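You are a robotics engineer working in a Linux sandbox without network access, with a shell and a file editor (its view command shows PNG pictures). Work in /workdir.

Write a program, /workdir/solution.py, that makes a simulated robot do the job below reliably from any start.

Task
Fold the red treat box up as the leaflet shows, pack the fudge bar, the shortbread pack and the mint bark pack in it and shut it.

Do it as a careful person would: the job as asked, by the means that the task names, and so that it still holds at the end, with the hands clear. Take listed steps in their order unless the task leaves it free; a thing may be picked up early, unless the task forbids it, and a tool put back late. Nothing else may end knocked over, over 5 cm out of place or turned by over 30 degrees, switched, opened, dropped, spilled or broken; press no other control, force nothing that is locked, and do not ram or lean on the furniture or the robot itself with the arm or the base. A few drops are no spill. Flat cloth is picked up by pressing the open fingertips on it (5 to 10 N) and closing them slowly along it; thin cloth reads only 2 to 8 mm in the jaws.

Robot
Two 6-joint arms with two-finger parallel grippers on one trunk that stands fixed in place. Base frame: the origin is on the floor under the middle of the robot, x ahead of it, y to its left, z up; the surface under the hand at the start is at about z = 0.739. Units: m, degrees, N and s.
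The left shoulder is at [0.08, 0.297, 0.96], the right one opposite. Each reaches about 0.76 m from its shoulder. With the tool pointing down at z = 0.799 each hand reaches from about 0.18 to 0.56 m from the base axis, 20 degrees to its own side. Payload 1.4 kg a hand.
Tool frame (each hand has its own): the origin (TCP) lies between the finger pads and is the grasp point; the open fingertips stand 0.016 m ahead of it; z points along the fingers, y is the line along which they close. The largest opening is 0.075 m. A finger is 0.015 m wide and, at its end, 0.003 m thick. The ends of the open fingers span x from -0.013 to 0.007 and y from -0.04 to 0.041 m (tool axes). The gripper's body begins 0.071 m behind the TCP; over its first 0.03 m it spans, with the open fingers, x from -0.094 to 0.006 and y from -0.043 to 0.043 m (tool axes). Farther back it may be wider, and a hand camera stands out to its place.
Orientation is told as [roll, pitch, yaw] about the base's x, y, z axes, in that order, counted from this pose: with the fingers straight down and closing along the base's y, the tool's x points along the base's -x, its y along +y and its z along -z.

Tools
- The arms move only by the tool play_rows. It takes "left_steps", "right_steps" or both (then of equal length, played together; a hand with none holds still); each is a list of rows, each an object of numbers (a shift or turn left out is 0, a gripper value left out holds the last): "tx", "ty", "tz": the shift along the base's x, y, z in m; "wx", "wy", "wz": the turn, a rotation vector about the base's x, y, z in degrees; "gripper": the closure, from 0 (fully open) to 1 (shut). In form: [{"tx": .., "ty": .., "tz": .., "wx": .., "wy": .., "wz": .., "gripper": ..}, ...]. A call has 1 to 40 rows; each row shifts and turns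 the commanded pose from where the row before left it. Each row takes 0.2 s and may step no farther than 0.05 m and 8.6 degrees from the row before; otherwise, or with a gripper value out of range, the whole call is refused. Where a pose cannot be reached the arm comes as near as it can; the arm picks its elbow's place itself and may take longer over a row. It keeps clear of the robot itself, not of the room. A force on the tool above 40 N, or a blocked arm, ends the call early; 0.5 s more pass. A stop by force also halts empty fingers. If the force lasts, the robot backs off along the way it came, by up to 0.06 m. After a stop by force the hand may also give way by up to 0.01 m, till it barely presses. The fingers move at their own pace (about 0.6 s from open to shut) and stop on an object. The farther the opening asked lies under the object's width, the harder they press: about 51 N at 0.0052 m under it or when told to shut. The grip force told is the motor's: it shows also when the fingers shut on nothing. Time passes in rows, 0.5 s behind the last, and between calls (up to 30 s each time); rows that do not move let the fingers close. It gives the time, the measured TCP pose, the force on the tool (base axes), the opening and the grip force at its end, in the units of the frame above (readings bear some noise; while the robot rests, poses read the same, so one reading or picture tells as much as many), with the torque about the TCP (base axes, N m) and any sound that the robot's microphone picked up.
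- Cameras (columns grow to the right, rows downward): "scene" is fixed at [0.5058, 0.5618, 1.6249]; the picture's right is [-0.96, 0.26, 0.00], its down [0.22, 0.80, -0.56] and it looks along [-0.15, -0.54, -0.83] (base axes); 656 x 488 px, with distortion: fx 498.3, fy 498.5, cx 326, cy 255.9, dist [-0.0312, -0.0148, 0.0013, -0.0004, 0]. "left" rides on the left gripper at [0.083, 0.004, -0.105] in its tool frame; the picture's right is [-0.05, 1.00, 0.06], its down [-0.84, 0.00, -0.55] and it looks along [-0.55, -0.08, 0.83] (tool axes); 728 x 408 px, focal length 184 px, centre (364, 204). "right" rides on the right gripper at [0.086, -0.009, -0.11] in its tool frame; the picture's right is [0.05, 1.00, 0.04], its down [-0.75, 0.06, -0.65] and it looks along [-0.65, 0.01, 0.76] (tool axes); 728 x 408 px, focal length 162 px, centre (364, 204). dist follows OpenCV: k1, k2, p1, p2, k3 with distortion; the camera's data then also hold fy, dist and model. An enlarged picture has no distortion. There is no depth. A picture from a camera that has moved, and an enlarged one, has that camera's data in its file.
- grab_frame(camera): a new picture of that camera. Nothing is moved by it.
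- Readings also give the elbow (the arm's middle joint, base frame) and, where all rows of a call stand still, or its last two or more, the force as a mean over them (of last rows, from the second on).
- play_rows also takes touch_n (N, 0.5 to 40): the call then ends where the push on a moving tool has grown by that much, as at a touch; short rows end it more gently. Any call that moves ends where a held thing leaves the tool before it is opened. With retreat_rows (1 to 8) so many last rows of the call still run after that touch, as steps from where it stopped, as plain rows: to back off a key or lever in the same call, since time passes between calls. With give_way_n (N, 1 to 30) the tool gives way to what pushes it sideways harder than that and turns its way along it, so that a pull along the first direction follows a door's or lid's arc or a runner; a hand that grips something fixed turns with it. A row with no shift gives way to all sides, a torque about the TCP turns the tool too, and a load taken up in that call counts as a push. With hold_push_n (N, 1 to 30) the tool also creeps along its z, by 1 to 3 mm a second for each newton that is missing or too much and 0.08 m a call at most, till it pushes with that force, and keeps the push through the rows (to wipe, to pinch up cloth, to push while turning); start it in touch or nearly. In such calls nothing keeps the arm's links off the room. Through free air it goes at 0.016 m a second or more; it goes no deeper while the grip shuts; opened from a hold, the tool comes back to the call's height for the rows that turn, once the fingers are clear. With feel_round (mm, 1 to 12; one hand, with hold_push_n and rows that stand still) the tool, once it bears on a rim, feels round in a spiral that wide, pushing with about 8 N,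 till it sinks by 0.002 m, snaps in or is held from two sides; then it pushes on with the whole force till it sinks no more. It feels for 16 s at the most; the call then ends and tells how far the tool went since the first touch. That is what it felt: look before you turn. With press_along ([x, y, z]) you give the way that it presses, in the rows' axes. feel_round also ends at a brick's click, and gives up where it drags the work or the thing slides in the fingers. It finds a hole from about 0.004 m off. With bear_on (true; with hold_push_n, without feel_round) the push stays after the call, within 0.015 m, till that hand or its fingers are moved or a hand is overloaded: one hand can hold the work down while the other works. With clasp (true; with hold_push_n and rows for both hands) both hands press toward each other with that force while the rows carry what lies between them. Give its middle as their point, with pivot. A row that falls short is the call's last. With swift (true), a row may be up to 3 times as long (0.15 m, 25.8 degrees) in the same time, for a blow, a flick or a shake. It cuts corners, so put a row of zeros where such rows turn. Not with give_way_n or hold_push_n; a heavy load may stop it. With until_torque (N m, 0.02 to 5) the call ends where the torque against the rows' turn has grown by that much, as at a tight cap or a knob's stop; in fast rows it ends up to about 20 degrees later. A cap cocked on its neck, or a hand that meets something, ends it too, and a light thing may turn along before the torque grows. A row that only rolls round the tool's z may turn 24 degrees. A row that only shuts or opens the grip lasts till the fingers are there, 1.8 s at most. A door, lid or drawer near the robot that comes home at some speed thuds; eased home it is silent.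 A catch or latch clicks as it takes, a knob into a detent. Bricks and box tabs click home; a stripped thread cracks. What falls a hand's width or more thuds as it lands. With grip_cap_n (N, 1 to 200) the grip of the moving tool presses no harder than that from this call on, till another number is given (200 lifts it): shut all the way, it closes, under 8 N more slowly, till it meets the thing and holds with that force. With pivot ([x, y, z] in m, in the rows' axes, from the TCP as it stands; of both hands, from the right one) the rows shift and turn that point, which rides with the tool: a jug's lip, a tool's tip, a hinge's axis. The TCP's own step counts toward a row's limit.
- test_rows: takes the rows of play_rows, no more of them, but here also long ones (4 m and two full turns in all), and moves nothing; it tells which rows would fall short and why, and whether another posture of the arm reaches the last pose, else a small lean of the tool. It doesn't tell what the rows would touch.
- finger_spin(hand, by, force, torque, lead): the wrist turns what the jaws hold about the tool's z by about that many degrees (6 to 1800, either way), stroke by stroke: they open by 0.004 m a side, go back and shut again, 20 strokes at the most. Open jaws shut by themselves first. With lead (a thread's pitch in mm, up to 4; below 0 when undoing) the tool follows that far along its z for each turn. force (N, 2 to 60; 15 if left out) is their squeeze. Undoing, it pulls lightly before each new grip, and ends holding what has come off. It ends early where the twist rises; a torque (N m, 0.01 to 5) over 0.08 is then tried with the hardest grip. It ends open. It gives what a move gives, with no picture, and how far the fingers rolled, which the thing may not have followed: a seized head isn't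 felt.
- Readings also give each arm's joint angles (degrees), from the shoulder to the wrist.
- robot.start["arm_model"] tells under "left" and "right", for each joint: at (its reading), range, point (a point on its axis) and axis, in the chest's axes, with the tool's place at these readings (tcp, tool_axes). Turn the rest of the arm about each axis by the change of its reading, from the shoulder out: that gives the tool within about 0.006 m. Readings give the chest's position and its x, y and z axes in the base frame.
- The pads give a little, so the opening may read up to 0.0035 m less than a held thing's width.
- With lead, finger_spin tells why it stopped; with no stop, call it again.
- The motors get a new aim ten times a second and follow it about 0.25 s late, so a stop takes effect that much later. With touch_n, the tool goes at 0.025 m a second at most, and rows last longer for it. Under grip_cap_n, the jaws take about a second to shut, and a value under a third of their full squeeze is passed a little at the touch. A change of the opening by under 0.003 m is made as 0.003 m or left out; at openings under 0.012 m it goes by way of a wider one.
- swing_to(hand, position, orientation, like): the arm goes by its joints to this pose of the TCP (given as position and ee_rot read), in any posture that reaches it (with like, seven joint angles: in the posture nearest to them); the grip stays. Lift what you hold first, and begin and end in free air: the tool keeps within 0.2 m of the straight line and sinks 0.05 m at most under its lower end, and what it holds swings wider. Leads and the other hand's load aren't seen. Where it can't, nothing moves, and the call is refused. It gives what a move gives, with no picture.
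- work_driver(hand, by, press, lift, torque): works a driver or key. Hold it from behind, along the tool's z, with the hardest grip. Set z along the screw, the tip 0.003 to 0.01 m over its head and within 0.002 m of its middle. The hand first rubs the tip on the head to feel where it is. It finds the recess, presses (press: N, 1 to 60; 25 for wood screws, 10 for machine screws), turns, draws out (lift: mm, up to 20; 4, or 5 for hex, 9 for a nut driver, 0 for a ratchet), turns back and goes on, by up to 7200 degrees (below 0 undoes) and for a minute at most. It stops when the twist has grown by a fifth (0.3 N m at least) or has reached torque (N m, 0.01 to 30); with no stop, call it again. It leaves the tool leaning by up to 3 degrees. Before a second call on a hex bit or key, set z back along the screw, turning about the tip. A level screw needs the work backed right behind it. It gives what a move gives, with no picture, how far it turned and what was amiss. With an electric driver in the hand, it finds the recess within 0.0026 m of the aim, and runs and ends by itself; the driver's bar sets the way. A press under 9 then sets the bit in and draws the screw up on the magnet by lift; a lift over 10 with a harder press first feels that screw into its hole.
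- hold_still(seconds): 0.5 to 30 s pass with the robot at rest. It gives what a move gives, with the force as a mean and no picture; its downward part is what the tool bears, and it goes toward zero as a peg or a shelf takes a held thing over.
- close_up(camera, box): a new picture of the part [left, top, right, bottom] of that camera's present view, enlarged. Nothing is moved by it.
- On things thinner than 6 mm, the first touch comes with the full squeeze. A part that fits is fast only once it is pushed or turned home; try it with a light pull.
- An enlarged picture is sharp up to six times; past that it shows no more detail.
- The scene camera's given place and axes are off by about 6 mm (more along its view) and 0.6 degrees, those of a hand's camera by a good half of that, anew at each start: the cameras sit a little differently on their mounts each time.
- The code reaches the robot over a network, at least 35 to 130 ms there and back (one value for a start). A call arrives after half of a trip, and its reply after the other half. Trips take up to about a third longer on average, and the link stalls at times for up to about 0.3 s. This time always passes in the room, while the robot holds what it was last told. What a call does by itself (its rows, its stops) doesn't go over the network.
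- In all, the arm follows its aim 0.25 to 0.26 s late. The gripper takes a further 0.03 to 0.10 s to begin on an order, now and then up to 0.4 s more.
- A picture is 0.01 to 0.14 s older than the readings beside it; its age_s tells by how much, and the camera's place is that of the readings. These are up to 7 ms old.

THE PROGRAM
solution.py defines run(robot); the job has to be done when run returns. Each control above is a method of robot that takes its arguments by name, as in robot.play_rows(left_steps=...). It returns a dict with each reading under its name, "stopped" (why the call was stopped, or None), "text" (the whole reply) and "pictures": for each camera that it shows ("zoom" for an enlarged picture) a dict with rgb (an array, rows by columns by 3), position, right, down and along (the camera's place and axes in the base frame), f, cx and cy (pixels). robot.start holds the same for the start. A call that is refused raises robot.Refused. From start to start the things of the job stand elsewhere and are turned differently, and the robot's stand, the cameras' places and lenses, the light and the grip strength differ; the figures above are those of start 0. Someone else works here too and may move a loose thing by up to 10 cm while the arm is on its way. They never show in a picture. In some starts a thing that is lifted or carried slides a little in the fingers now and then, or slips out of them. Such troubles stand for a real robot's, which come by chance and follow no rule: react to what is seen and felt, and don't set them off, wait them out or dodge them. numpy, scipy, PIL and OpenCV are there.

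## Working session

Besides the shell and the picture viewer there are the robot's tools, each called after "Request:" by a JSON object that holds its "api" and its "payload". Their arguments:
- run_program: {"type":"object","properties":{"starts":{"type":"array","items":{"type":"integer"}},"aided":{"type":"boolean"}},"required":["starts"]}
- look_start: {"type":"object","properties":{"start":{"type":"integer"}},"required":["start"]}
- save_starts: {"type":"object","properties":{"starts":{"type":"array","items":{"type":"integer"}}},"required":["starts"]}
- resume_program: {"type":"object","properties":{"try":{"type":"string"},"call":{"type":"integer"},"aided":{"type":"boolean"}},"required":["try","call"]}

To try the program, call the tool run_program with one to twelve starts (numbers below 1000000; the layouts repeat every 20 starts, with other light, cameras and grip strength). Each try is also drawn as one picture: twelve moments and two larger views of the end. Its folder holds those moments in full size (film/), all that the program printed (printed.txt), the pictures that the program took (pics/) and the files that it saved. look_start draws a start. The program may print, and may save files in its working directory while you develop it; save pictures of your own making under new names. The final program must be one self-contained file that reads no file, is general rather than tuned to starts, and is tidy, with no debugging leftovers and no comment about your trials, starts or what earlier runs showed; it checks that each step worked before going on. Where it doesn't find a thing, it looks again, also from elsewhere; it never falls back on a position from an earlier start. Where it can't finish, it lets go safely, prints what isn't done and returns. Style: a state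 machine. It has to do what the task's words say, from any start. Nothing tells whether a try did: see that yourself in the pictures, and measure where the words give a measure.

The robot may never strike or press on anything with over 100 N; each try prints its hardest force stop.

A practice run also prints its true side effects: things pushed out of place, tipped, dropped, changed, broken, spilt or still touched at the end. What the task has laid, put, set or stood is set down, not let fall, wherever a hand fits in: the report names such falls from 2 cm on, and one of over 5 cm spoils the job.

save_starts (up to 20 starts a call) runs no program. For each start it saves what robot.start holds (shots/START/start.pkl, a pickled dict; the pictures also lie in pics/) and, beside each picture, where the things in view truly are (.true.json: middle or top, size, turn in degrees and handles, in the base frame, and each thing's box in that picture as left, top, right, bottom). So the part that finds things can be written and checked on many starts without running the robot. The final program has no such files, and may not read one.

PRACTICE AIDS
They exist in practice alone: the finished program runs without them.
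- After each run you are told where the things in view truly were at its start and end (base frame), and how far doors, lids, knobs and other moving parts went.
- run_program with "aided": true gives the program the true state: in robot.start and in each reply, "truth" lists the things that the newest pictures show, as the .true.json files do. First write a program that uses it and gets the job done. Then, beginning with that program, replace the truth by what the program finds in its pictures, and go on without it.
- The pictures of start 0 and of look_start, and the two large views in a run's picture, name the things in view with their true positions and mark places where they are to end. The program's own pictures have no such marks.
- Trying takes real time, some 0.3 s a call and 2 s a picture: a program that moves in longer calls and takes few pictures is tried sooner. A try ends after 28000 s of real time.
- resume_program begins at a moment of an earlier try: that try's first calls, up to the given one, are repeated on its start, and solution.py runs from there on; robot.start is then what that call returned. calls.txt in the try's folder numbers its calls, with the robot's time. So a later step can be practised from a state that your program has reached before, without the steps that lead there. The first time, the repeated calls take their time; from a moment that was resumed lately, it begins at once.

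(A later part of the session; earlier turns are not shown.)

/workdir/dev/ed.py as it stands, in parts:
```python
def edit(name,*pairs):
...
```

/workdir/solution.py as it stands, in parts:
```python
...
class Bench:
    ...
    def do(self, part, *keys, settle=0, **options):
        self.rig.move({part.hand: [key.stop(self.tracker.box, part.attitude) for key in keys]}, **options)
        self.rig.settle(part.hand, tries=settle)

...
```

```bash
cd /workdir && cat runs/099_start56/out.txt | cut -c1-200 | head -75
```

```text
MARK 377 Front:_
ACT 377 t750 Front:_ L(-69 -88 115)z(0 0 -100)x(100 0 0)-4 R(88 75 24)z(0 -26 -97)x(0 -97 26)-0
look 383 sr 0.91 (381 -39 -174) 0s
do 386 R(88 74 24) e(0 -1 0) F(-4 0 -2) o22/0 B(382 -42 -173) be+=-13 side+=87 fe+=88 side-=88 be-=-9 fe-=87
do 387 R(89 74 24) e(1 -1 0) F(-4 0 0) o2/56 be+=-1
do 388 R(89 75 23) e(1 0 -1) F(-1 0 14) o2/56
look 392 sl 0.89 (381 -39 -173) be+~-9/-1* 0s
do 395 L(52 -205 3) e(2 -2 3) F(4 -9 17) inner=10
do 396 L(51 -98 86) e(1 -1 -1) F(5 -7 1) front=75 top=8 inner=25
do 397 R(86 76 23) e(0 1 -1) F(3 -1 14) o2/56 side+=90
do 398 L(46 -76 83) e(-4 0 2) F(6 -6 2) front=90 fe-=90
do 399 L(48 -88 73) e(-2 8 7) F(7 -3 4) o54/0 top=13 inner=33
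do 400 L(49 -80 62) e(-1 9 6) F(7 -4 5) o57/1 top=22 inner=43
do 401 L(49 -77 45) e(-1 6 1) F(6 -3 5) o57/1 inner=70
do 402 L(48 -78 34) e(-2 1 -2) F(7 -5 6) o50/1 inner=94
do 403 L(48 -75 29) e(-2 2 0) F(7 -5 4) o39/1 inner=108
do 404 L(48 -77 18) e(-2 0 -2) F(8 -6 6) o33/0 inner=126
PRINT Setback in act: test 3.
look 412 sl 0.42 0.34 0.42 0.04 (381 -39 -173) front~0/86 top~0/15 inner~14/118 8s
NOTE ['stopped in row 6 (left hand): the held thing left the tool; the commanded pose is now the measured one']
look 419 sl 0.20 0.95 (405 -38 172) front~85/51* top~25/10* inner~23/67* 4s
look 423 sl 0.94 (403 -34 172) front~50/51 top~58/10* inner~22/67* fe+~93/88 2s
why [('left', 0, 0), ('right', '(50 -138 117)', '(0 1 1 1 1)', '(-134 59 130 159 131)'), ('right', '(-50 -138 117)', '(0 1 1 1 1)', '(-140 132 130 159 135)'), ('right', 0, 0)]
RE Drag:_(395 35 180) 8s
MARK 423 Drag:_
ACT 423 t828 Drag:_ L(96 3 75)z(-1 0 -100)x(0 -100 0)-0
look 427 sl 0.95 (404 -39 173) top~58/10* inner~23/67* fe+~93/88* 0s
do 429 L(89 59 25) e(2 -1 -3) F(7 -7 1) o30/0 B(405 -41 173) be+=-7 front=51 fe-=87 top=10 inner=67
do 430 L(88 59 25) e(1 -1 -3) F(5 -5 1) o2/56 B(398 -40 173)
do 431 L(98 3 25) e(2 0 -3) F(-4 7 5) o2/56 B(390 25 180)
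do 432 L(95 3 69) e(-1 0 -6) F(2 -1 -4) o30/0
look 434 sl 0.88 (390 28 179) top~58/10* inner~23/67* fe+~93/88* 0s
MARK 434 Front:_
ACT 434 t851 Front:_ L(-69 -88 115)z(0 0 -100)x(100 0 0)-3 R(88 75 24)z(0 -26 -97)x(0 97 -26)-0
look 440 sr 0.88 (390 28 179) top~58/10* inner~22/67* fe+~93/88* 0s
do 443 R(88 74 24) e(0 -1 0) F(1 0 0) o24/0
do 444 R(88 74 24) e(0 -1 0) F(1 -1 0) o2/56 side+=86
do 445 R(88 73 23) e(0 -2 -1) F(1 -2 14) o2/56
look 449 sl 0.89 (390 28 179) top~58/10* inner~22/67* fe+~93/88* 0s
do 452 L(52 -121 76) e(2 -2 -2) F(0 1 -5)
do 453 L(52 -74 74) e(2 3 2) F(7 -3 1) front=69 inner=75
do 454 R(87 73 23) e(0 -2 -1) F(5 -1 13) o2/56 side+=89
do 455 L(48 -60 69) e(-2 2 2) F(7 -3 1) front=72 inner=83
do 456 L(44 -67 72) e(-6 21 16) F(5 3 8) o56/0 front=48 top=14 inner=106
do 457 L(44 -71 69) e(-6 12 25) F(5 -2 13) o56/0 front=42
do 458 L(44 -73 64) e(-6 6 28) F(4 -3 16) o49/0 side-=90 inner=110
do 459 L(45 -75 59) e(-5 2 30) F(-2 -3 17) o38/0
do 460 L(45 -75 56) e(-5 2 36) F(2 -3 19) o35/0 fe-=89
do 461 L(45 -80 54) e(-5 1 44) F(-1 -3 21) o25/0
do 462 L(45 -86 55) e(-4 2 45) F(-10 3 18) front=38
do 463 L(45 -84 55) e(-4 4 44) F(-10 3 17) o12/0 front=35
do 464 L(46 -84 55) e(-4 5 45) F(-3 1 22) o12/0
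do 465 L(47 -88 55) e(-3 0 44) F(-4 -1 23) fe+=92 fe-=93
do 466 L(46 -88 54) e(-3 0 44) F(-3 -1 16)
do 467 L(46 -89 52) e(-3 0 42) F(-6 0 14) o12/0 fe+=89 fe-=88 inner=113
do 468 L(51 -91 49) e(2 -3 39) F(-8 0 30) o12/0 front=32
do 469 L(54 -93 51) e(4 -5 41) F(-8 -3 29)
do 470 L(49 -91 53) e(-1 -3 43) F(-9 0 13)
do 471 L(49 -89 52) e(-1 -1 41) F(-4 0 12) o12/0
NOTE ['stopped in row 13 (left hand): the force on the tool passed its limit at 44 N (the readings are from after the stop); the commanded pose is now the me']
do 473 L(51 -89 53) e(0 0 0) F(-7 2 3) o12/0
do 474 L(52 -86 49) e(2 2 39) F(-7 -2 22) fe+=92 side-=88 front=38 top=10 inner=86
do 475 L(52 -85 50) e(3 4 39) F(-7 0 21) o12/0 fe+=87 front=35
NOTE ['stopped in row 12 (left hand): the force on the tool passed its limit at 44 N (the readings are from after the stop); the commanded pose is now the me']
do 477 L(52 -84 51) e(0 0 0) F(-9 3 3) o12/0
do 478 L(53 -86 49) e(3 3 39) F(-9 1 20) fe+=96 front=38
do 479 L(57 -89 12) e(8 -1 1) F(-2 1 8) o12/0 fe+=88 side-=92 front=5 top=17 inner=124
do 480 L(61 -91 10) e(12 -3 0) F(2 0 30) o12/0
do 481 L(61 -91 10) e(11 -2 -1) F(0 1 30) o2/56 fe+=92 front=9 fe-=93
do 482 L(55 -89 11) e(6 0 0) F(-2 2 2) o2/56
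do 483 L(55 -89 11) e(5 -1 0) F(-4 2 1) o12/0 fe+=88 front=4
do 484 L(61 -91 10) e(11 -3 0) F(5 -1 33) o12/0
do 485 L(60 -90 9) e(11 -2 -1) F(10 -2 35) o2/56 fe+=93 front=9 fe-=97
do 486 L(55 -88 10) e(6 1 0) F(-1 2 1) o2/56
do 487 L(55 -87 10) e(6 1 0) F(-2 1 2) o12/0 fe+=88 front=4 fe-=101
```

```bash
cd /workdir && cat runs/097_start56/out.txt | cut -c1-200 | head -60; cat src/h_bench.py
```

```text
MARK 377 Front:_
ACT 377 t750 Front:_ L(-69 -88 115)z(0 0 -100)x(100 0 0)-4 R(88 75 24)z(0 -26 -97)x(0 -97 26)-0
look 383 sr 0.92 (381 -39 -174) 0s
do 386 R(88 73 24) e(0 -2 0) F(-3 1 -4) o22/0 B(382 -42 -173) be+=-13 side+=87 fe+=88 side-=88 be-=-9 fe-=87
do 387 R(89 74 24) e(1 -1 0) F(-2 0 0) o2/56 be+=-0
do 388 R(89 74 23) e(1 -1 -1) F(0 1 14) o2/56
look 392 sl 0.88 (381 -39 -173) be+~-11/-0* 0s
do 395 L(52 -205 3) e(2 -1 3) F(3 -9 15) inner=10
NOTE ['stopped in row 4 (left hand): the force on the tool passed its limit at 40 N (the readings are from after the stop); the commanded pose is now the mea']
do 397 L(49 -192 6) e(0 0 0) F(0 0 1) B(382 -47 -173)
PRINT Setback in act: a hand fell short of its path.
look 405 sl 0.90 (382 -48 -174) front~0/0 top~-0/1* inner~12/12* 2s
ACT 405 t789 Front:_ L(-69 -88 115)z(0 0 -100)x(100 0 0)-6 R(88 75 24)z(0 -26 -97)x(0 97 -26)-1
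look 411 sr 0.90 (381 -48 -174) 0s
do 414 R(88 76 23) e(0 1 -1) F(-1 -1 -3) o23/0 B(383 -51 -174) be+=-8
do 415 R(89 76 23) e(1 1 -1) F(-3 -3 0) o2/56
do 416 R(89 76 22) e(1 1 -2) F(0 -1 14) o2/56
look 420 sl 0.87 (381 -49 -174) inner~17/12 0s
do 423 L(52 -205 3) e(2 -1 3) F(3 -8 14)
do 424 L(51 -97 83) e(1 0 0) F(6 -6 1) front=76 top=7 inner=25
do 425 R(88 76 23) e(1 1 -1) F(4 0 12) o2/56 side+=90
do 426 L(47 -78 81) e(-3 -1 0) F(5 -7 2) front=90 fe-=90
do 427 L(48 -88 72) e(-2 8 7) F(6 -3 4) o54/0 top=13 inner=34
do 428 L(50 -81 61) e(0 8 5) F(6 -3 5) o57/1 top=23 inner=42
do 429 L(49 -77 46) e(-1 6 2) F(6 -4 6) o57/1 top=28 inner=63
do 430 L(49 -78 35) e(-1 1 -1) F(7 -4 5) o50/1 inner=86
do 431 L(49 -76 31) e(-1 2 2) F(7 -7 6) o36/1 inner=103
do 432 L(48 -77 18) e(-2 0 -2) F(7 -6 5) o34/1 inner=121
NOTE ['stopped in row 3 (left hand): the held thing left the tool; the commanded pose is now the measured one']
do 436 L(49 -80 17) e(-1 1 7) F(9 -7 9) o25/1 inner=128
do 437 L(47 -89 16) e(-2 0 5) F(-8 7 3) o8/41 top=57 inner=122
do 438 L(47 -88 16) e(-2 0 5) F(-7 7 3) o12/0
do 439 L(47 -88 16) e(-2 0 6) F(-3 4 8) o12/0
do 440 L(48 -89 16) e(-2 0 6) F(-3 2 9) o8/56
do 441 L(48 -88 16) e(-2 0 5) F(-4 4 2) o8/56
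do 442 L(47 -87 15) e(-2 1 5) F(-4 4 2) o12/1 inner=118
do 443 L(47 -88 14) e(-3 0 4) F(-1 0 18) o12/0 top=69 inner=108
do 444 L(47 -90 14) e(-3 -1 4) F(1 -1 19) o8/56 top=72
do 445 L(47 -88 14) e(-2 0 3) F(5 -2 2) o8/56
do 446 L(47 -88 14) e(-3 0 4) F(1 -1 2) o12/0 top=69
do 447 L(49 -91 11) e(0 -3 1) F(3 -1 30) o12/0
do 448 L(49 -92 11) e(0 -4 1) F(2 0 30) o8/56
do 449 L(47 -88 13) e(-2 0 3) F(4 -1 2) o8/56
do 450 L(46 -87 14) e(-3 1 4) F(2 0 1) o12/0
do 451 L(48 -91 11) e(-1 -3 1) F(3 -3 29) o12/1
do 452 L(49 -92 11) e(0 -4 1) F(2 -1 29) o9/55 top=72
do 453 L(47 -88 13) e(-3 0 3) F(7 -4 1) o8/55
do 454 L(45 -87 14) e(-4 1 4) F(6 -4 0) o12/2 top=67
do 455 L(47 -91 11) e(-2 -3 1) F(0 0 29) o12/2 top=70
do 456 L(47 -92 11) e(-2 -4 0) F(-1 3 29) o9/56
do 457 L(45 -88 13) e(-4 0 3) F(5 -2 1) o8/56 top=72
do 458 L(45 -88 14) e(-4 0 3) F(3 -2 1) o12/0
NOTE ['heard: click, click']
do 459 L(47 -91 8) e(-2 -3 -2) F(3 -2 32) o12/1 top=89 inner=91
do 460 L(47 -92 9) e(-2 -4 -2) F(0 0 31) o9/56
do 461 L(44 -88 10) e(-5 0 0) F(-3 4 -1) o9/56
do 462 L(49 -91 68) e(-1 -2 -5) F(0 0 -4) o24/0
look 468 sl 0.90 (382 -48 -174) front~93/89 0s
MARK 468 Ear:be+
ACT 468 t905 Ear:be+ R(52 109 71)z(0 -59 -81)x(71 -57 42)-1 L(88 -40 24)z(0 26 -97)x(0 -97 -26)-0


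# ---- The bench ----

def polar(arm, radius, azimuth, height):
    """Points round an arm's shoulder axis; the azimuth grows toward the arm's own side."""
    angle = np.radians(azimuth) * arm.chain.side
    x, y = arm.chain.root[0] + radius * np.cos(angle), arm.chain.root[1] + radius * np.sin(angle)
    return np.stack(np.broadcast_arrays(x, y, height), axis=-1)


class Bench:
    """The robot at its table: what is known of the things, and the moves and looks that all steps share."""

    def __init__(self, robot):
        self.robot = robot
        self.rig = Rig(robot)
        self.arms = self.rig.arms
        self.planner = Planner(self.arms)
        self.tracker = Tracker(self.arms, 0.74)
        self.overview = View(robot.start['pictures']['scene'])
        self.room = Room(self.level, 0.17)
        self.packs = {}
        self.stowed = []
        self.parked = set()
        self.carried = {}

    @property
    def level(self):
        return self.tracker.box[2, 3] - HALF_CARD * MM

    @property
    def scene(self):
        return Scene(self.tracker.box, self.tracker.angles, self.packs, self.room)

    def shoot(self, camera, points=None):
        """A new picture; of the scene camera, an enlarged one of the given points."""
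        if camera in self.arms:
            reply = self.robot.grab_frame(camera=camera)
        else:
            low, high = np.zeros(2), self.overview.size
            if points is not None:
                pixels = self.overview.project(points)
                half = min((np.ptp(pixels, axis=0) / high).max() / 2 + 0.04, 0.5) * high
                middle = np.clip((pixels.min(axis=0) + pixels.max(axis=0)) / 2, half, high - half)
                low, high = middle - half, middle + half
            reply = self.robot.close_up(camera=camera, box=[round(float(edge)) for edge in (*low, *high)])
        return Sight(camera, reply['pictures'][camera if camera in self.arms else 'zoom'], self.tracker)

    def look(self, hands, doubts=(), whole=False, **options):
        """Fits the box to new pictures from the scene camera and from the given hands."""
        sights = [self.shoot('scene', None if whole else rim_points(self.tracker.frames()))]
        sights += [self.shoot(hand) for hand in hands]
        return self.tracker.observe(sights, doubts, **options), sights

    def inspect(self, hand, doubts=()):
        """Looks at the box, from other places if need be, till its place and the first doubt are settled."""
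        wanted = doubts[0] if doubts else ()
        for attempt in range(4):
            if attempt:
                rim = rim_points(self.tracker.frames())
                self.travel(hand, self.viewpoint(hand, np.r_[rim[::40], rim[moved_by(wanted)][::4]]))
            fit, _ = self.look([hand], doubts, whole=attempt > 1, lost=attempt > 2)
            if fit and all(fit.shows(crease) for crease in wanted):
                return
        raise Trouble('the box cannot be made out')

    def survey(self):
        """Finds the blank, the packs and what else is on the table, and gauges both arms on the blank."""
        sights = [Sight(camera, picture, self.tracker) for camera, picture in self.robot.start['pictures'].items()]
        known = self.tracker.observe(sights, lost=True)
        kept = sights if known else []
        hands = sorted(HANDS, key=lambda hand: -self.arms[hand].reading[1, 3] * self.arms[hand].chain.side)
        for azimuth, radius, roll in ((62, 0.32, -50), (25, 0.36, 40), (-8, 0.36, 70), (-20, 0.36, -60)):
            for hand in hands:
                self.travel(hand, self.lookout(hand, azimuth, radius, roll), 0.0)
            fit, sights = self.look(HANDS, whole=True, lost=not known, drift=0.0005)
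            if fit:
                known, kept = fit, kept + sights
        if not known:
            raise Trouble('the blank is nowhere to be seen')
        kept = [sight for sight in kept if sight.adapted]
        for name in PACK_HUES:
            self.note_pack(name, kept, apply(self.tracker.box, [0, 0.075, 0]), 0.66, 0.004)
        self.room = map_room(kept, self.scene)
        self.kept = kept  # DEV
        for hand in HANDS:
            self.park(OTHER[hand])
            for _ in range(6):
                self.travel(hand, self.viewpoint(hand, rim_points(self.tracker.frames())[::20], gauging=True))
                self.look([hand], drift=0.0005)

    def note_pack(self, name, sights, near, reach, cell=0.002):
        place, match = find_pack(name, sights, np.r_[near[:2], self.level], reach, cell)
        self.match = match  # DEV
        found = match > (0.3 if math.dist(place[:2, 3], near[:2]) < 0.03 else 0.5)
        if found:
            self.packs[name] = place
        return found

    def spot_pack(self, name, hand, near, reach=0.14):
        """Looks for a pack near a place, from where the hand is."""
        ground = plane_grid(np.r_[near[:2], self.level], 10, 0.018).reshape(-1, 3)
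        sights = [self.shoot('scene', ground), self.shoot(hand)]
        for sight in sights:
            pixels = sight.project(ground)
            plain = sight.evidence(pixels) < -0.5
            if plain.sum() > 20:
                sight.table = commonest(sample(sight.rgb, pixels)[plain].astype(float))
        return self.note_pack(name, sights, near, reach)

    def seek_pack(self, name):
        """Looks for a pack all over the table."""
        self.packs.pop(name, None)
        for azimuth, roll in ((45, -40), (5, 40), (62, 30), (-20, -60)):
            for hand in HANDS:
                with suppress(Trouble):
                    self.travel(hand, self.lookout(hand, azimuth, 0.35, roll))
            _, sights = self.look(HANDS, whole=True)
            if self.note_pack(name, sights, apply(self.tracker.box, [0, 0.075, 0]), 0.75, 0.004):
                self.room = self.room.without(self.packs[name])
                return
        raise Trouble(f'the {name} is nowhere to be seen')

    def viewpoint(self, hand, points, gauging=False):
        """Joint angles from which a hand's camera sees the points; for gauging, where the arm is least known."""
        arm, random, count = self.arms[hand], self.planner.random, 5000
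        low, high = [0.22, -85, self.level + 0.07], [0.58, 50, self.level + 0.22]
        places = polar(arm, *random.uniform(low, high, (count, 3)).T)
        remote = KDTree(rim_points(self.tracker.frames())[:, :2]).query(places[:, :2])[0]
        tips = pose(random.choice(ANY_WAY, count), places)[remote < places[:, 2] - self.level]
        q, room = arm.joints_for(tips)
        q, cameras = q[room > 0.12], tips[room > 0.12] @ pose(None, [0, 0, -TIP]) @ arm.mount
        x, y, z = np.moveaxis(apply(inverse(cameras), points), -1, 0)
        ways = points - cameras[:, None, :3, 3]
        seen = (np.abs(x) < 1.6 * z) & (y > -z) & (y < 0.3 * z) & ~behind_trunk(cameras[:, None, :3, 3], ways)
        worth = (seen * np.minimum(0.25 / np.linalg.norm(ways, axis=-1), 1) ** (1 if gauging else 2)).mean(axis=1)
        q = q[np.argsort(-worth)[:len(q) // 3 if gauging else 60]]
        q = q[self.planner.clearances(self.scene, hand, q, arm.jaws).min(axis=-1) > 0.03]
        if not len(q):
            raise Trouble(f'the {hand} hand has nowhere to look from')
        return q[self.tracker.tip_spread(hand, q).argmax() if gauging else random.integers(min(len(q), 10))]

    def lookout(self, hand, azimuth, radius=0.32, roll=0):
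        """Joint angles that hold a hand above all that stands on the table."""
        arm = self.arms[hand]
        side = arm.chain.side
        attitude = turn(UP, azimuth * side) @ turn([0, 1, 0], -15) @ turn(UP, roll * side) @ TOOL_DOWN
        q = arm.joints_for(pose(attitude, polar(arm, radius, azimuth, self.level + 0.3)))[0]
        return np.clip(q, arm.chain.low + 0.06, arm.chain.high - 0.06)

    def travel(self, hand, q, opening=None):
        opening = self.arms[hand].jaws if opening is None else opening
        self.parked.discard(hand)
        self.rig.swing(hand, self.planner.route(self.scene, hand, q, opening), opening)

    def park(self, hand):
        """Takes a hand up and aside, to where it hides least of the box from the scene camera."""
        if hand not in self.parked:
            arm, origin = self.arms[hand], self.overview.pose[:3, 3]
            rays = unit(rim_points(self.tracker.frames())[::8] - origin)
            places = np.array([self.lookout(hand, azimuth, radius)
                               for azimuth in (48, 32, 64, 80) for radius in (0.3, 0.22)])
            hidden = [blocked(origin, rays, *body_spheres(arm, q, arm.jaws)).sum() // 5 for q in places]
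            tight = np.maximum(0.04 - self.planner.clearances(self.scene, hand, places, arm.jaws).min(axis=-1), 0)
            self.travel(hand, places[np.argmin(hidden + tight / MM)])
            self.parked.add(hand)

    def reach(self, part):
        stop = part.role.keys[0].stop(self.tracker.box, part.attitude)
        q, room = self.arms[part.hand].joints_for(stop.pose)
        if room < 0:
            raise Trouble(f'the {part.hand} hand cannot reach its place')
        self.travel(part.hand, q, stop.opening)

    def approach(self, part):
        """Takes a hand to its first key, and makes sure from there that the box still lies as planned."""
        self.reach(part)
        before = self.tracker.box
        fit, _ = self.look([part.hand])
        if not fit:
            self.inspect(part.hand)
        moved = gap(before, self.tracker.box)
        if np.linalg.norm(moved[:3]) + 0.2 * abs(moved[5]) > 0.02:
            raise Trouble('the box has been moved')
        if not fit:
            self.reach(part)

    def do(self, part, *keys, settle=0, **options):
        self.rig.move({part.hand: [key.stop(self.tracker.box, part.attitude) for key in keys]}, **options)
        self.rig.settle(part.hand, tries=settle)

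    def do_together(self, *pairs, **options):
        self.rig.move({part.hand: [key.stop(self.tracker.box, part.attitude)] for part, key in pairs}, **options)

    def let_go(self, hand):
        """Ends a hand's push, opens its jaws and draws it back along its fingers."""
        arm = self.arms[hand]
        T, opening = arm.tip_pose(arm.aim), min(max(arm.opening + 0.008, 0.03), FULL_OPENING)
        with suppress(Trouble):
            self.rig.move({hand: [Stop(T, arm.jaws), Stop(T, opening)]}, grip_cap_n=200)
        with suppress(Trouble):
            self.rig.move({hand: [Stop(T @ pose(None, [0, 0, -0.06]), opening)]})

    def withdraw(self, hand):
        """Frees a hand from whatever it was at; a pack that it still holds goes back to where it lay."""
        arm, origin = self.arms[hand], self.carried.pop(hand, None)
        if origin is not None and arm.opening > 0.015:
            over = [pose(None, UP * (self.level + 0.1 - T[2, 3])) @ T for T in (arm.tip_pose(), origin)]
            with suppress(Trouble):
                self.rig.move({hand: [Stop(over[0], 0.0)]})
                self.travel(hand, arm.joints_for(over[1])[0], 0.0)
                self.rig.move({hand: [Stop(pose(None, UP * 0.004) @ origin, 0.0, speed=0.04)]})
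        if hand not in self.parked:
            self.let_go(hand)
```

```bash
cd /workdir && cat > dev/t.py <<'EOF'
from ed import edit
edit('i', """        for key in roll.over:
            bench.do(work, key)
""", """        for key in roll.over:
            with suppress(Trouble):
                bench.do(work, key)
""")
EOF
grep -n -A2 "for key in roll.over" src/i_steps.py | grep -q suppress || dev/py dev/t.py; grep -n -A3 "for key in roll.over" src/i_steps.py; cat src/d_rig.py; python3 dev/final.py; cp solution.py dev/sol_100_final.py
```

```text
342:        for key in roll.over:
343-            with suppress(Trouble):
344-                bench.do(work, key)
345-        for press in (6, 13, 25, 25, 25, 28, 28, 28):


# ---- Moving ----

class Trouble(Exception):
    """A step did not go as planned."""


class Outdated(Exception):
    """A thing no longer lies where it did when the step was planned; nothing has been touched yet."""


class Stop(NamedTuple):
    """A point of a hand's path in the base frame; push is a force and where on the hand it acts."""
    pose: np.ndarray
    opening: float
    push: np.ndarray = np.zeros(6)
    speed: float = 0.08


class Rig:
    """Moves both arms along fingertip paths, making up for their errors and their friction."""
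    ROW_S = 0.2
    JAW_RATE = 0.06

    def __init__(self, robot):
        self.robot = robot
        self.arms = {hand: Arm(hand, robot.start) for hand in HANDS}
        self.reply = robot.start
        self.clicks = 0

    def move(self, paths, rest=0, **options):
        """paths: for each hand the stops to pass; the hands reach their n-th stops together."""
        last = {hand: Stop(arm.tip_pose(arm.aim), arm.jaws, arm.push) for hand, arm in self.arms.items()}
        tracks = {hand: [] for hand in paths}
        for stops in zip(*paths.values()):
            seconds = 0.0
            for hand, stop in zip(paths, stops):
                way = gap(last[hand].pose, stop.pose)
                seconds = max(seconds, np.linalg.norm(way[:3]) / stop.speed,
                              np.linalg.norm(way[3:]) * 0.12 / stop.speed,
                              abs(stop.opening - last[hand].opening) / self.JAW_RATE,
                              np.linalg.norm(stop.push - last[hand].push) / 30)
            count = max(1, math.ceil(seconds / self.ROW_S - 0.05))
            for hand, stop in zip(paths, stops):
                A, last[hand] = last[hand], stop
                for s in np.arange(1, count + 1) / count:
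                    q, room = self.arms[hand].joints_for(blend(A.pose, stop.pose, s))
                    if room < -0.06:
                        raise Trouble(f'the {hand} hand cannot reach {np.round(stop.pose[:3, 3], 3).tolist()}')
                    opening = A.opening + s * (stop.opening - A.opening)
                    tracks[hand].append((q, opening, A.push + s * (stop.push - A.push)))
        self.play(tracks, rest, **options)

    def swing(self, hand, route, opening, **options):
        """Through joint space by way of the given joint angles."""
        arm = self.arms[hand]
        track = []
        for a, b in zip([arm.aim] + list(route), route):
            pace = np.abs(b - a) / np.radians([30, 25, 25, 40, 45, 60])
            track += list(np.linspace(a, b, math.ceil(pace.max() / self.ROW_S) + 2)[1:])
        self.play({hand: [(q, opening, np.zeros(6)) for q in track]}, **options)
        self.anchor(hand)

    def anchor(self, hand):
        """Rows are relative, so an absolute order now and then keeps the commanded pose known."""
        arm = self.arms[hand]
        attitude = Rotation.from_matrix(arm.commanded[:3, :3] @ TOOL_DOWN).as_euler('xyz', degrees=True)
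        position = arm.commanded[:3, 3]
        with suppress(self.robot.Refused):
            arm.read(self.robot.swing_to(hand=hand, position=position.tolist(), orientation=attitude.tolist()))

    def play(self, tracks, rest=0, leads=None, **options):
        """tracks: for each hand and row the joint angles, the opening and the push."""
        rows = [{} for _ in next(iter(tracks.values()))]
        for hand, track in tracks.items():
            arm = self.arms[hand]
            for row, (q, opening, push) in zip(rows, track):
                strain, lag = arm.strain(q, push), arm.lag(q)
                urge = 12 * (q - arm.aim) + (strain - arm.strain(q, arm.push)) * [1, 1, 1, 0, 0, 0]
                arm.lead = np.clip(arm.lead + urge, -lag, lag) if leads is None else leads[hand]
                sent = np.clip(q + arm.lead + strain, arm.chain.low + 0.005, arm.chain.high - 0.005)
                arm.aim, arm.jaws, arm.push = q, opening, push
                row[hand] = arm.chain.forward(sent), opening
        self.send(rows + rows[-1:] * rest, **options)

    def send(self, rows, carrying=False, **options):
        """rows: for each row and hand the pose to command and the opening."""
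        while rows:
            steps, reached = {hand: [] for hand in rows[0]}, []
            before = {hand: self.arms[hand].commanded for hand in steps}
            for row in rows:
                ways = {hand: gap(before[hand], row[hand][0]) * np.repeat([1, 180 / math.pi], 3) for hand in row}
                parts = math.ceil(max(max(np.linalg.norm(way[:3]) / 0.049, np.linalg.norm(way[3:]) / 8.5, 1)
                                      for way in ways.values()))
                if len(reached) + parts > 40:
                    break
                reached += [len(set(reached))] * parts
                for hand, (before[hand], opening) in row.items():
                    step = dict(zip(('tx', 'ty', 'tz', 'wx', 'wy', 'wz'), (ways[hand] / parts).tolist()))
                    steps[hand] += [dict(step, gripper=float(np.clip(1 - opening / FULL_OPENING, 0, 1)))] * parts
            self.reply = self.robot.play_rows(**{hand + '_steps': steps[hand] for hand in steps}, **options)
            text = self.reply['text']
            self.clicks += sum(line.count('click') for line in text.splitlines() if 'heard' in line)
            extra = [l for l in text.split('\n') if not l.startswith(('left_', 'right_', 'time', 'chest', 'stops so')) and 'joints allow' not in l]  # DEV
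            if extra: P('NOTE', [e[:150] for e in extra])  # DEV
            cut = self.reply['stopped'] or 'out of reach' in text
            for hand, arm in self.arms.items():
                arm.read(self.reply)
                if hand in steps:
                    arm.commanded = arm.reading if cut else before[hand]
                elif self.reply['stopped']:
                    self.anchor(hand)
            if not cut:
                rows = rows[reached[-1] + 1:]
            elif 'left the tool' in text and not carrying:
                for hand in steps:
                    self.anchor(hand)
                row = re.search(r'stopped in row (\d+)', text)
                rows = rows[reached[min(int(row[1]), len(reached)) - 1 if row else -1]:]
            else:
                for hand in steps:
                    self.arms[hand].aim, self.arms[hand].push = self.arms[hand].q, np.zeros(6)
                raise Trouble('a hand fell short of its path')

    def settle(self, hand, within=0.0015, tries=4):
        """Nudges the joints against their friction till the fingertips are where they were sent."""
        arm = self.arms[hand]
        for _ in range(tries):
            if np.linalg.norm(arm.miss()) < within:
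                break
            error = arm.aim - arm.loaded()
            sign = np.sign(error) * (np.abs(error) > np.radians([0.07, 0.07, 0.07, 0.12, 0.15, 0.4]))
            lead = sign * np.maximum(sign * (arm.lead + error), 0.85 * arm.lag(arm.q))
            self.play({hand: [(arm.aim, arm.jaws, arm.push)]}, rest=1, leads={hand: lead})
unused ['_', 'score']
undefined {'u', 'crease'}
128795 2646 long 0
```

```bash
cd /workdir && sed -n 440,870p src/i_steps.py
```

```text
    def act(self, work, holder):
        bench, (up, down) = self.bench, work.role.stroke
        hold_floor(bench, holder)
        bench.approach(work)
        self.tried += 1
        bench.do(work, *up[1:])
        bench.do(work, *down)
        bench.tracker.expect(self.outcome)
        leave_floor(bench, holder)

    def doubts(self):
        return [{'back': (5, 85), 'lid': (-5, 35)}]


class Shut(Step):
    """One hand pushes the lid over; an upright finger of the other steers its flap in like a shoehorn."""
    tries = 4
    AJAR = 69

    def __init__(self, bench):
        super().__init__(bench, 'shut the lid', {'back': 88, 'lid': 92, 'flap': 88})

    def done(self):
        return self.angle('back') > 80 and self.angle('back') + self.angle('lid') > 175 and self.angle('flap') > 45

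    def horn(self, v, height=59, push=0.0, lean=12, speed=0.03):
        return Key((0, v, height), 0, (0, push, 0), turn([1, 0, 0], lean), angles={'back': 88, 'lid': self.AJAR},
                   speed=speed)

    @staticmethod
    def straddle(lid, push, forward=0.0, away=0):
        """One finger on the lid, and the other one behind the back wall, so that the box cannot slide away."""
        key = lid_key(90, lid, 117 - 0.18 * lid, push, off=-2.3, speed=0.05 if away else 0.02)
        return key._replace(at=key.at + [0, away / 3, away], opening=75, force=key.force + [0, -forward, 0],
                            turned=turn([1, 0, 0], lid - 100), other=(0, 1, 0))

    def plan(self, scene):
        back, lid, tuck = scene.angles['back'], scene.angles['lid'], 0.075 * (100 - scene.angles['flap'])
        if lid < 28:
            path = ((back, lid, 20), (back + 8, lid, 22), (65, lid + 3, 26), (85, lid + 8, 30),
                    (90, lid + 18, 30), (90, 56, 24), (90, 62, 50))
        else:
            path = (back, lid, 135), (back + 8, lid, 135), (back / 2 + 49, lid, 135), (90, lid + 4, 135)
        over = [lid_key(*path[0], off=35, up=10), lid_key(*path[0], off=14)]
        over += [lid_key(*values, push=0.55 + values[2] / 150) for values in (*path[1:], (90, self.AJAR - 2, 102))]
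        over += [over[-1]._replace(opening=75, other=(0, 1, 0), speed=0.025), self.straddle(self.AJAR, 1.3)]
        stop = [self.horn(-135, 60, lean=45), self.horn(-98, 34, lean=45)]
        sweep = [self.horn(-135, 62, lean=20, speed=0.06), self.horn(-125, lean=4, speed=0.06),
                 self.horn(-100, push=tuck / 3, lean=4),
                 self.horn(-88, 61, 0.8 * tuck, lean=8), self.horn(-80, push=tuck), self.horn(-81, 55, 0.9 * tuck)]
        pusher = lid_role(over + over[-1:] * 5 + [self.straddle(90, 8)], over)
        horn = Role(stop[:1] + stop[1:] * (len(over) - 1) + sweep, across([0, 1, 0], (0, -15)),
                    np.tile([0, 1], 2), ('flap', 'lid'), 80, (stop, sweep))
        return self.bench.planner.duet(scene, [pusher._replace(touches=(*pusher.touches, 'back'))],
                                       [horn], together=True)

    def act(self, work, horn):
        bench, over, (stop, sweep) = self.bench, work.role.stroke, horn.role.stroke
        bench.approach(horn)
        bench.do(horn, stop[1], settle=1)
        bench.reach(work)
        self.tried += 1
        bench.do(work, *over[1:], settle=2)
        bench.do(horn, stop[0], sweep[0])
        if any(self.tuck(work, horn, sweep) for _ in range(3)):
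            bench.do_together((work, self.straddle(84, 4)), (horn, self.horn(-82, 70)), rest=2)
            bench.do_together((work, self.straddle(88, 5.5)), (horn, self.horn(-110, 100)))
            bench.tracker.expect(self.outcome)
            bench.park(horn.hand)
            bench.do(work, self.straddle(91, 16, 2), rest=2)
            bench.do(work, self.straddle(90, 0), self.straddle(90, 0, away=60))
        else:
            bench.do(work, *over[::-1])
            bench.tracker.expect({'back': 50, 'lid': 40})
        bench.park(work.hand)

    def tuck(self, work, horn, sweep):
        """Sweeps the flap's edge over the front wall; it is in if the lid then yields to a light push."""
        bench = self.bench
        bench.do(horn, sweep[1], settle=2)
        bench.tracker.expect({'back': 90, 'lid': self.AJAR})
        bench.look([horn.hand])
        for key in sweep[2:]:
            forward = 0.8 * key.force[1]
            bench.do_together((work, self.straddle(self.AJAR, 1.3 + 0.3 * forward, forward)), (horn, key), rest=2)
            bench.rig.settle(work.hand, 0.003, tries=2)
            bench.rig.settle(horn.hand, 0.002, tries=2)
        for lid, push in ((74, 3), (78, 4.5), (82, 5.5), (85, 6 + self.tried / 2)):
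            bench.do(work, self.straddle(lid, push, forward), rest=2)
        if bench.arms[work.hand].miss(work.attitude[1, 1] * np.array([0, -0.04, 0]))[2] < 0.006:
            return True
        bench.do(work, self.straddle(self.AJAR - 2, 1, forward), settle=2)
        bench.do_together((work, self.straddle(self.AJAR, 1.3)), (horn, sweep[0]))
        return False

    def doubts(self):
        return [{'back': (33, 93), 'lid': (2, 97)}, {'flap': (0, 100)}]


class Nudge(Step):
    """Pushes the shut box, with the fingertips on the middle of a wall, till it stands wholly on the table."""
    tries = 4
    HALF = np.array([88, 93, 0])
    CORNERS = np.array([(1, 1, 0), (1, -1, 0), (-1, -1, 0), (-1, 1, 0)]) * HALF * MM

    def __init__(self, bench):
        super().__init__(bench, 'push the box wholly onto the table')

    def inset(self, box):
        return self.bench.room.inset(apply(box, self.CORNERS)).min()

    def done(self):
        return self.inset(self.bench.tracker.box) > 0.012

    def plan(self, scene):
        roles = []
        for way in np.array([(1, 0, 0), (-1, 0, 0), (0, 1, 0), (0, -1, 0)]):
            goal, length = scene.box, 0
            while length < 150 and self.inset(goal) < 0.025:
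                further = goal @ pose(None, 10 * MM * way)
                if scene.room.clearance((rim_points(panel_frames(further, scene.angles)), 0)) < 0.015:
                    break
                goal, length = further, length + 10
            if self.inset(goal) > self.inset(scene.box) + 0.004:
                path = ((-15, 85, 0), (-15, 24, 0), (0, 24, 1.5),
                        (length, 24, 1.5), (length - 15, 24, 0), (length - 15, 85, 0))
                keys = [Key((pushed - self.HALF - 4) * way + height * UP, force=push * way, speed=0.035)
                        for pushed, height, push in path]
                upright = ANY_WAY[overhang(ANY_WAY, way) < 0]
                cost = 4 * (1 + upright[:, 2, 2]) + length / 50 + 200 * max(0.025 - self.inset(goal), 0)
                roles.append(Role(keys, upright, cost, tuple(PANELS), 70, goal))
        return self.bench.planner.solo(scene, sorted(roles, key=lambda role: role.cost.min()))

    def act(self, work):
        bench, keys = self.bench, work.role.keys
        bench.approach(work)
        self.tried += 1
        bench.do(work, keys[1], settle=2)
        bench.do(work, *keys[2:4], rest=1)
        bench.do(work, *keys[4:])
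        bench.tracker.box = work.role.stroke

    def doubts(self):
        return []

    def remedy(self, agenda):
        return []


class PackStep(Step):
    """A step that moves a pack."""

    def __init__(self, bench, title, name):
        super().__init__(bench, title)
        self.name = name

    def prepare(self):
        if self.name not in self.bench.packs:
            self.bench.seek_pack(self.name)

    def sight(self, work):
        """Takes the hand over the pack and looks: its shift (box frame, mm) and turn from where it was expected."""
        bench = self.bench
        bench.reach(work)
        planned = bench.packs.pop(self.name)
        if not bench.spot_pack(self.name, work.hand, planned[:3, 3]):
            raise Trouble(f'the {self.name} is not where it was')
        shift = (bench.packs[self.name] - planned)[:3, 3] @ bench.tracker.box[:3, :3] * [1, 1, 0] / MM
        twist = (heading(bench.packs[self.name]) - heading(planned) + 90) % 180 - 90
        if np.linalg.norm(shift) > min(12 + 8 * self.troubles, 25) or abs(twist) > 5:
            raise Outdated
        self.tried += 1
        del bench.packs[self.name]
        return shift, twist

    def doubts(self):
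        return None


class Hook(PackStep):
    """Draws a pack that lies too far out for the jaws nearer, with the shut fingers behind one of its ends."""
    optional = True
    ATTITUDES = attitudes((0, 15, 28, 38, 45, 50, 54))

    def __init__(self, bench, name):
        super().__init__(bench, f'draw the {name} nearer', name)

    def done(self):
        return self.tried > 0

    def plan(self, scene):
        T, rest, roles = inverse(scene.box) @ scene.packs[self.name], scene.without(self.name), []
        to_arms = [apply(inverse(scene.box), arm.chain.root) - T[:3, 3] for arm in self.bench.arms.values()]
        to_arm = unit(min(to_arms, key=np.linalg.norm) * [1, 1, 0])
        ways = np.c_[to_arm, np.cross(UP, to_arm), UP] @ self.ATTITUDES
        ways = ways[overhang(ways, to_arm) < 62]
        pull = T[:3, 1] * np.sign(T[:3, 1] @ to_arm)
        spine = apply(scene.box @ pose(None, 0.11 * pull) @ T, PACK_SPINE), PACK_HALF[1]
        way = 110 if min(scene.room.clearance(spine), scene.room.inset(spine[0]).min()) > 0 else 60
        path = (0, 70, 0), (-10, 25, 0), (-10, 6, 0), (0, 6, 0.6), (way, 6, 0.6), (way - 12, 8, 0), (way - 12, 75, 0)
        cost = np.maximum(overhang(ways, to_arm), 0) / 10 + 3 * (1 + ways[:, 2, 2])
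        for along in (33, -33):
            at = T[:3, 3] / MM * [1, 1, 0] + along * T[:3, 0] - 21 * pull - 11 * to_arm
            keys = [Key(at + drawn * pull + height * UP, force=push * (pull - UP), speed=0.04)
                    for drawn, height, push in path]
            roles.append(Role(keys, ways, cost + (33 - along * T[:3, 0] @ to_arm) / 10))
        return self.bench.planner.solo(rest, sorted(roles, key=lambda role: role.cost.min()))

    def act(self, work):
        bench, (shift, _) = self.bench, self.sight(work)
        keys = [key._replace(at=key.at + shift) for key in work.role.keys]
        bench.do(work, *keys[1:3], settle=2)
        bench.do(work, *keys[3:5], rest=1)
        bench.do(work, *keys[5:])
        bench.spot_pack(self.name, work.hand, bench.arms[work.hand].tip_pose()[:3, 3])

    def remedy(self, agenda):
        return []


class Carry(PackStep):
    """Takes a pack across its width, gently, and sets it down at one of the places that goals() offers."""
    tries = 6
    WIDTH = 41
    GRASPS = (0, 0),

    def key(self, at, height, opening=WIDTH, turned=np.eye(3), speed=0.06):
        return Key((*at[:2], height), opening, turned=turned, speed=speed, squeeze=opening * (opening == self.WIDTH),
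                   contact=(0, 0, -7))

    def plan(self, scene):
        T, rest = inverse(scene.box) @ self.bench.packs[self.name], scene.without(self.name)
        leans, roles = np.array([0, 10, -10, 20, -20, 30, -30, -40, -44, -48]), []
        for skew, shift in self.GRASPS:
            at, held = T[:3, 3] / MM + shift * T[:3, 0], T[:3, :3] @ turn(UP, skew)
            keys = [self.key(at, 75, 72), self.key(at, 10, 72 if skew else 64), self.key(at, 10), self.key(at, 85)]
            pick = Role(keys, across(held[:, 1], leans),
                        np.tile(np.abs(leans) / 20, 2) + abs(skew) / 10 + (shift / 14) ** 2)
            hands = [hand for hand in HANDS if self.bench.planner.parts(rest, hand, pick)]
            for goal, cost in self.goals(scene, hands) if hands and len(roles) < 100 else ():
                for half_turn in (0, 180):
                    turned = goal[:3, :3] @ turn(UP, half_turn) @ held.T
                    to = goal[:3, 3] / MM + shift * turned @ T[:3, 0]
                    put = [self.key(to, height, opening, turned, speed) for height, opening, speed in (
                        (85, self.WIDTH, 0.06), (23, self.WIDTH, 0.06), (10 + to[2], self.WIDTH, 0.02),
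                        (10 + to[2], 47, 0.02), (92, 47, 0.06))]
                    roles.append(Role(pick.keys + put, pick.attitudes, pick.cost + cost,
                                      ('back ear+', 'back ear-'), 60, held))
        return self.bench.planner.solo(rest, sorted(roles, key=lambda role: role.cost.min()))

    def act(self, work):
        bench, arm, (shift, twist) = self.bench, self.bench.arms[work.hand], self.sight(work)
        keys = [key._replace(at=key.at + shift, turned=turn(UP, twist)) for key in work.role.keys[:4]]
        keys += work.role.keys[4:]
        bench.do(work, keys[1], settle=2)
        bench.do(work, keys[2], grip_cap_n=5, rest=8)
        self.check_grip(arm)
        bench.carried[work.hand] = keys[2].stop(bench.tracker.box, work.attitude).pose
        bench.do(work, keys[3], carrying=True, rest=1)
        self.check_grip(arm)
        corners = np.array(list(itertools.product((-0.042, 0, 0.042), (-0.01, 0.01), [0])))
        load = corners @ work.role.stroke.T @ work.attitude - [0, 0, 0.007]
        above = arm.joints_for(keys[4].stop(bench.tracker.box, work.attitude).pose)[0]
        route = bench.planner.route(bench.scene, work.hand, above, arm.opening, load)
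        bench.rig.swing(work.hand, route, 0.0, carrying=True)
        self.arrive(work)
        self.check_grip(arm)
        bench.do(work, keys[4], keys[5], settle=2, carrying=True)
        bench.do(work, keys[6], rest=1)
        del bench.carried[work.hand]
        arm.jaws = arm.opening + 0.007
        bench.do(work, keys[7]._replace(opening=arm.jaws / MM), grip_cap_n=200, rest=2)
        bench.do(work, keys[8]._replace(opening=arm.jaws / MM))
        bench.spot_pack(self.name, work.hand, arm.tip_pose()[:3, 3], 0.08)

    def check_grip(self, arm):
        if not 0.03 < arm.opening < 0.056:
            raise Trouble(f'the {self.name} is not in the jaws')

    def arrive(self, work):
        """Makes sure of the place before the pack is lowered."""


class Pack(Carry):
    """Lays a pack into the rearmost free place on the floor of the box."""
    SLOTS = 58, 8, -42

    def __init__(self, bench, name):
        super().__init__(bench, f'pack the {name}', name)

    def place(self):
        return (inverse(self.bench.tracker.box) @ self.bench.packs[self.name])[:2, 3] / MM

    def done(self):
        return self.name in self.bench.packs and np.abs(self.place()).max() < 75

    def finish(self):
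        self.bench.stowed.append(self.place())
        del self.bench.packs[self.name]

    def goals(self, scene, hands):
        slot = max(self.SLOTS, key=lambda v: min([math.dist((0, v), other) for other in self.bench.stowed] + [40]))
        return [(pose(None, np.array([0, slot, 2]) * MM), 0.0)]

    def arrive(self, work):
        self.bench.look([work.hand])

    def remedy(self, agenda):
        if self.remedies == 2:
            return rearrangement(self.bench, [self] + [step for step in agenda if step.outcome])
        return [SetAside(self.bench, self.name, footprint(self.bench.scene))]


class SetAside(Carry):
    """Moves a pack to a free and handy place on the table, clear of the given points."""
    optional = True
    GRASPS = sorted(itertools.product((0, 10, -10, 20, -20), (0, 18, -18, 30, -30)),
                    key=lambda grasp: np.abs(grasp).sum())

    def __init__(self, bench, name, needed):
        super().__init__(bench, f'move the {name} aside', name)
        self.needed = KDTree(needed[:, :2])
        self.origin = bench.packs[name][:3, 3]

    def done(self):
        T = self.bench.packs.get(self.name)
        moved = self.tried > 0 and T is not None and np.linalg.norm(T[:3, 3] - self.origin) > 0.01
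        return moved and pack_gap(T, self.needed) > 0.015

    def goals(self, scene, hands):
        room, goals = scene.room, []
        spots = Room.cells(room.level)[ndimage.distance_transform_edt(room.bare) * Room.CELL > 0.08]
        for hand in hands:
            ways = spots - self.bench.arms[hand].chain.root
            radius, azimuth = np.hypot(ways[:, 0], ways[:, 1]), np.arctan2(ways[:, 1], ways[:, 0])
            places = pose(spin(2, azimuth), spots)
            gaps = [pack_gap(places, self.needed)]
            gaps += [pack_gap(places, KDTree(apply(T, PACK_SPINE)[:, :2])) - PACK_HALF[1]
                     for T in scene.without(self.name).packs.values()]
            costs = (shortfall(np.min(gaps, axis=0) - 0.025, 0.025) + 30 * np.maximum(np.abs(radius - 0.4) - 0.07, 0)
                     + shortfall(1.2 - np.abs(azimuth), 0.6) + 6 * np.linalg.norm(spots - self.origin, axis=1))
            for _ in range(8):
                if np.isfinite(costs).any():
                    best = costs.argmin()
                    goals.append((inverse(scene.box) @ places[best] @ pose(None, UP * 2 * MM), costs[best]))
                    costs[np.linalg.norm(spots - spots[best], axis=1) < 0.04] = np.inf
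        return goals

    def remedy(self, agenda):
        return [Hook(self.bench, self.name)]


class Drag(Step):
    """Takes the box by a raised side wall to where both hands can work on it."""
    optional = True

    def __init__(self, bench, goal):
        super().__init__(bench, 'move the box into reach')
        self.goal = goal

    def done(self):
        miss = gap(self.bench.tracker.box, self.goal)
        return self.tried > 1 or self.tried > 0 and np.linalg.norm(miss[:2]) < 0.015 and abs(miss[5]) < 0.07

    def plan(self, scene):
        whole = inverse(scene.box) @ self.goal

        def key(name, v, share, reach, opening, lift=0):
            T = blend(np.eye(4), whole, share)
            at = apply(T @ poses[name], np.array([side_of(name) * (86.5 + reach), v, 0]) * MM) / MM
            return Key(at + UP * lift, opening, turned=T[:3, :3])
        roles, poses = [], panel_poses(scene.angles)
        for v, name in itertools.product((60, 10, -45), raised_sides(scene)):
            wall = poses[name][:3, :3]
            keys = [key(name, v, 0, 75, 30), key(name, v, 0, 28, 30), key(name, v, 0, 28, 0),
                    *(key(name, v, share, 28, 0, 3) for share in np.linspace(0, 1, 4)),
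                    key(name, v, 1, 28, 0), key(name, v, 1, 28, 30), key(name, v, 1, 75, 30)]
            roles.append(Role(keys, across(wall[:, 2], (0, 15, -15, 30, -30, -45), -side_of(name) * wall[:, 0]),
                              np.tile([0, 0.5, 0.5, 1.5, 1.5, 3], 2) + (60 - v) / 70, tuple(PANELS)))
        return self.bench.planner.solo(scene, roles)

    def act(self, work):
        bench, keys = self.bench, work.role.keys
        bench.approach(work)
        self.tried += 1
        bench.do(work, keys[1], settle=1)
        bench.do(work, keys[2], grip_cap_n=200, rest=2)
        if bench.arms[work.hand].opening < 0.0008:
            raise Trouble('the side wall is not in the jaws')
        bench.do(work, *keys[3:-2])
        bench.do(work, *keys[-2:])
        bench.tracker.box = self.goal

    def doubts(self):
        return []

    def remedy(self, agenda):
        return []


class Shove(Drag):
    """Pushes the blank along with both fingertips on the slope of a side wall that has only begun to rise."""

    def done(self):
        return self.tried > 1 or np.linalg.norm(gap(self.bench.tracker.box, self.goal)[:2]) < 0.035

    def plan(self, scene):
        way = (inverse(scene.box) @ self.goal)[0, 3] / MM
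        sign = np.sign(way)
        foot, force = sign * 88, np.array([2.5 * sign, 0, -3])
        keys = [Key((foot, 70, 70), 75), Key((foot, 70, 9), 75), Key((foot, 70, 3), 75, force * UP),
                Key((foot + 10 * sign, 70, 3), 75, force, speed=0.02), Key((foot + way, 70, 3), 75, force, speed=0.04),
                Key((foot + way, 70, 3), 75), Key((foot + way, 70, 70), 75)]
        role = Role(keys, across([0, 1, 0], (0, 15, -15)), np.tile([0, 1, 1], 2), tuple(PANELS))
        return self.bench.planner.solo(scene, [role])

    def act(self, work):
        bench, keys = self.bench, work.role.keys
        bench.approach(work)
        self.tried += 1
        bench.do(work, keys[1], settle=2)
        bench.do(work, *keys[2:5])
        bench.do(work, *keys[5:])
        bench.tracker.box = self.goal

    def doubts(self):
        return [{name: (0, 60)} for name in raised_sides(self.bench.scene, 10)]
```

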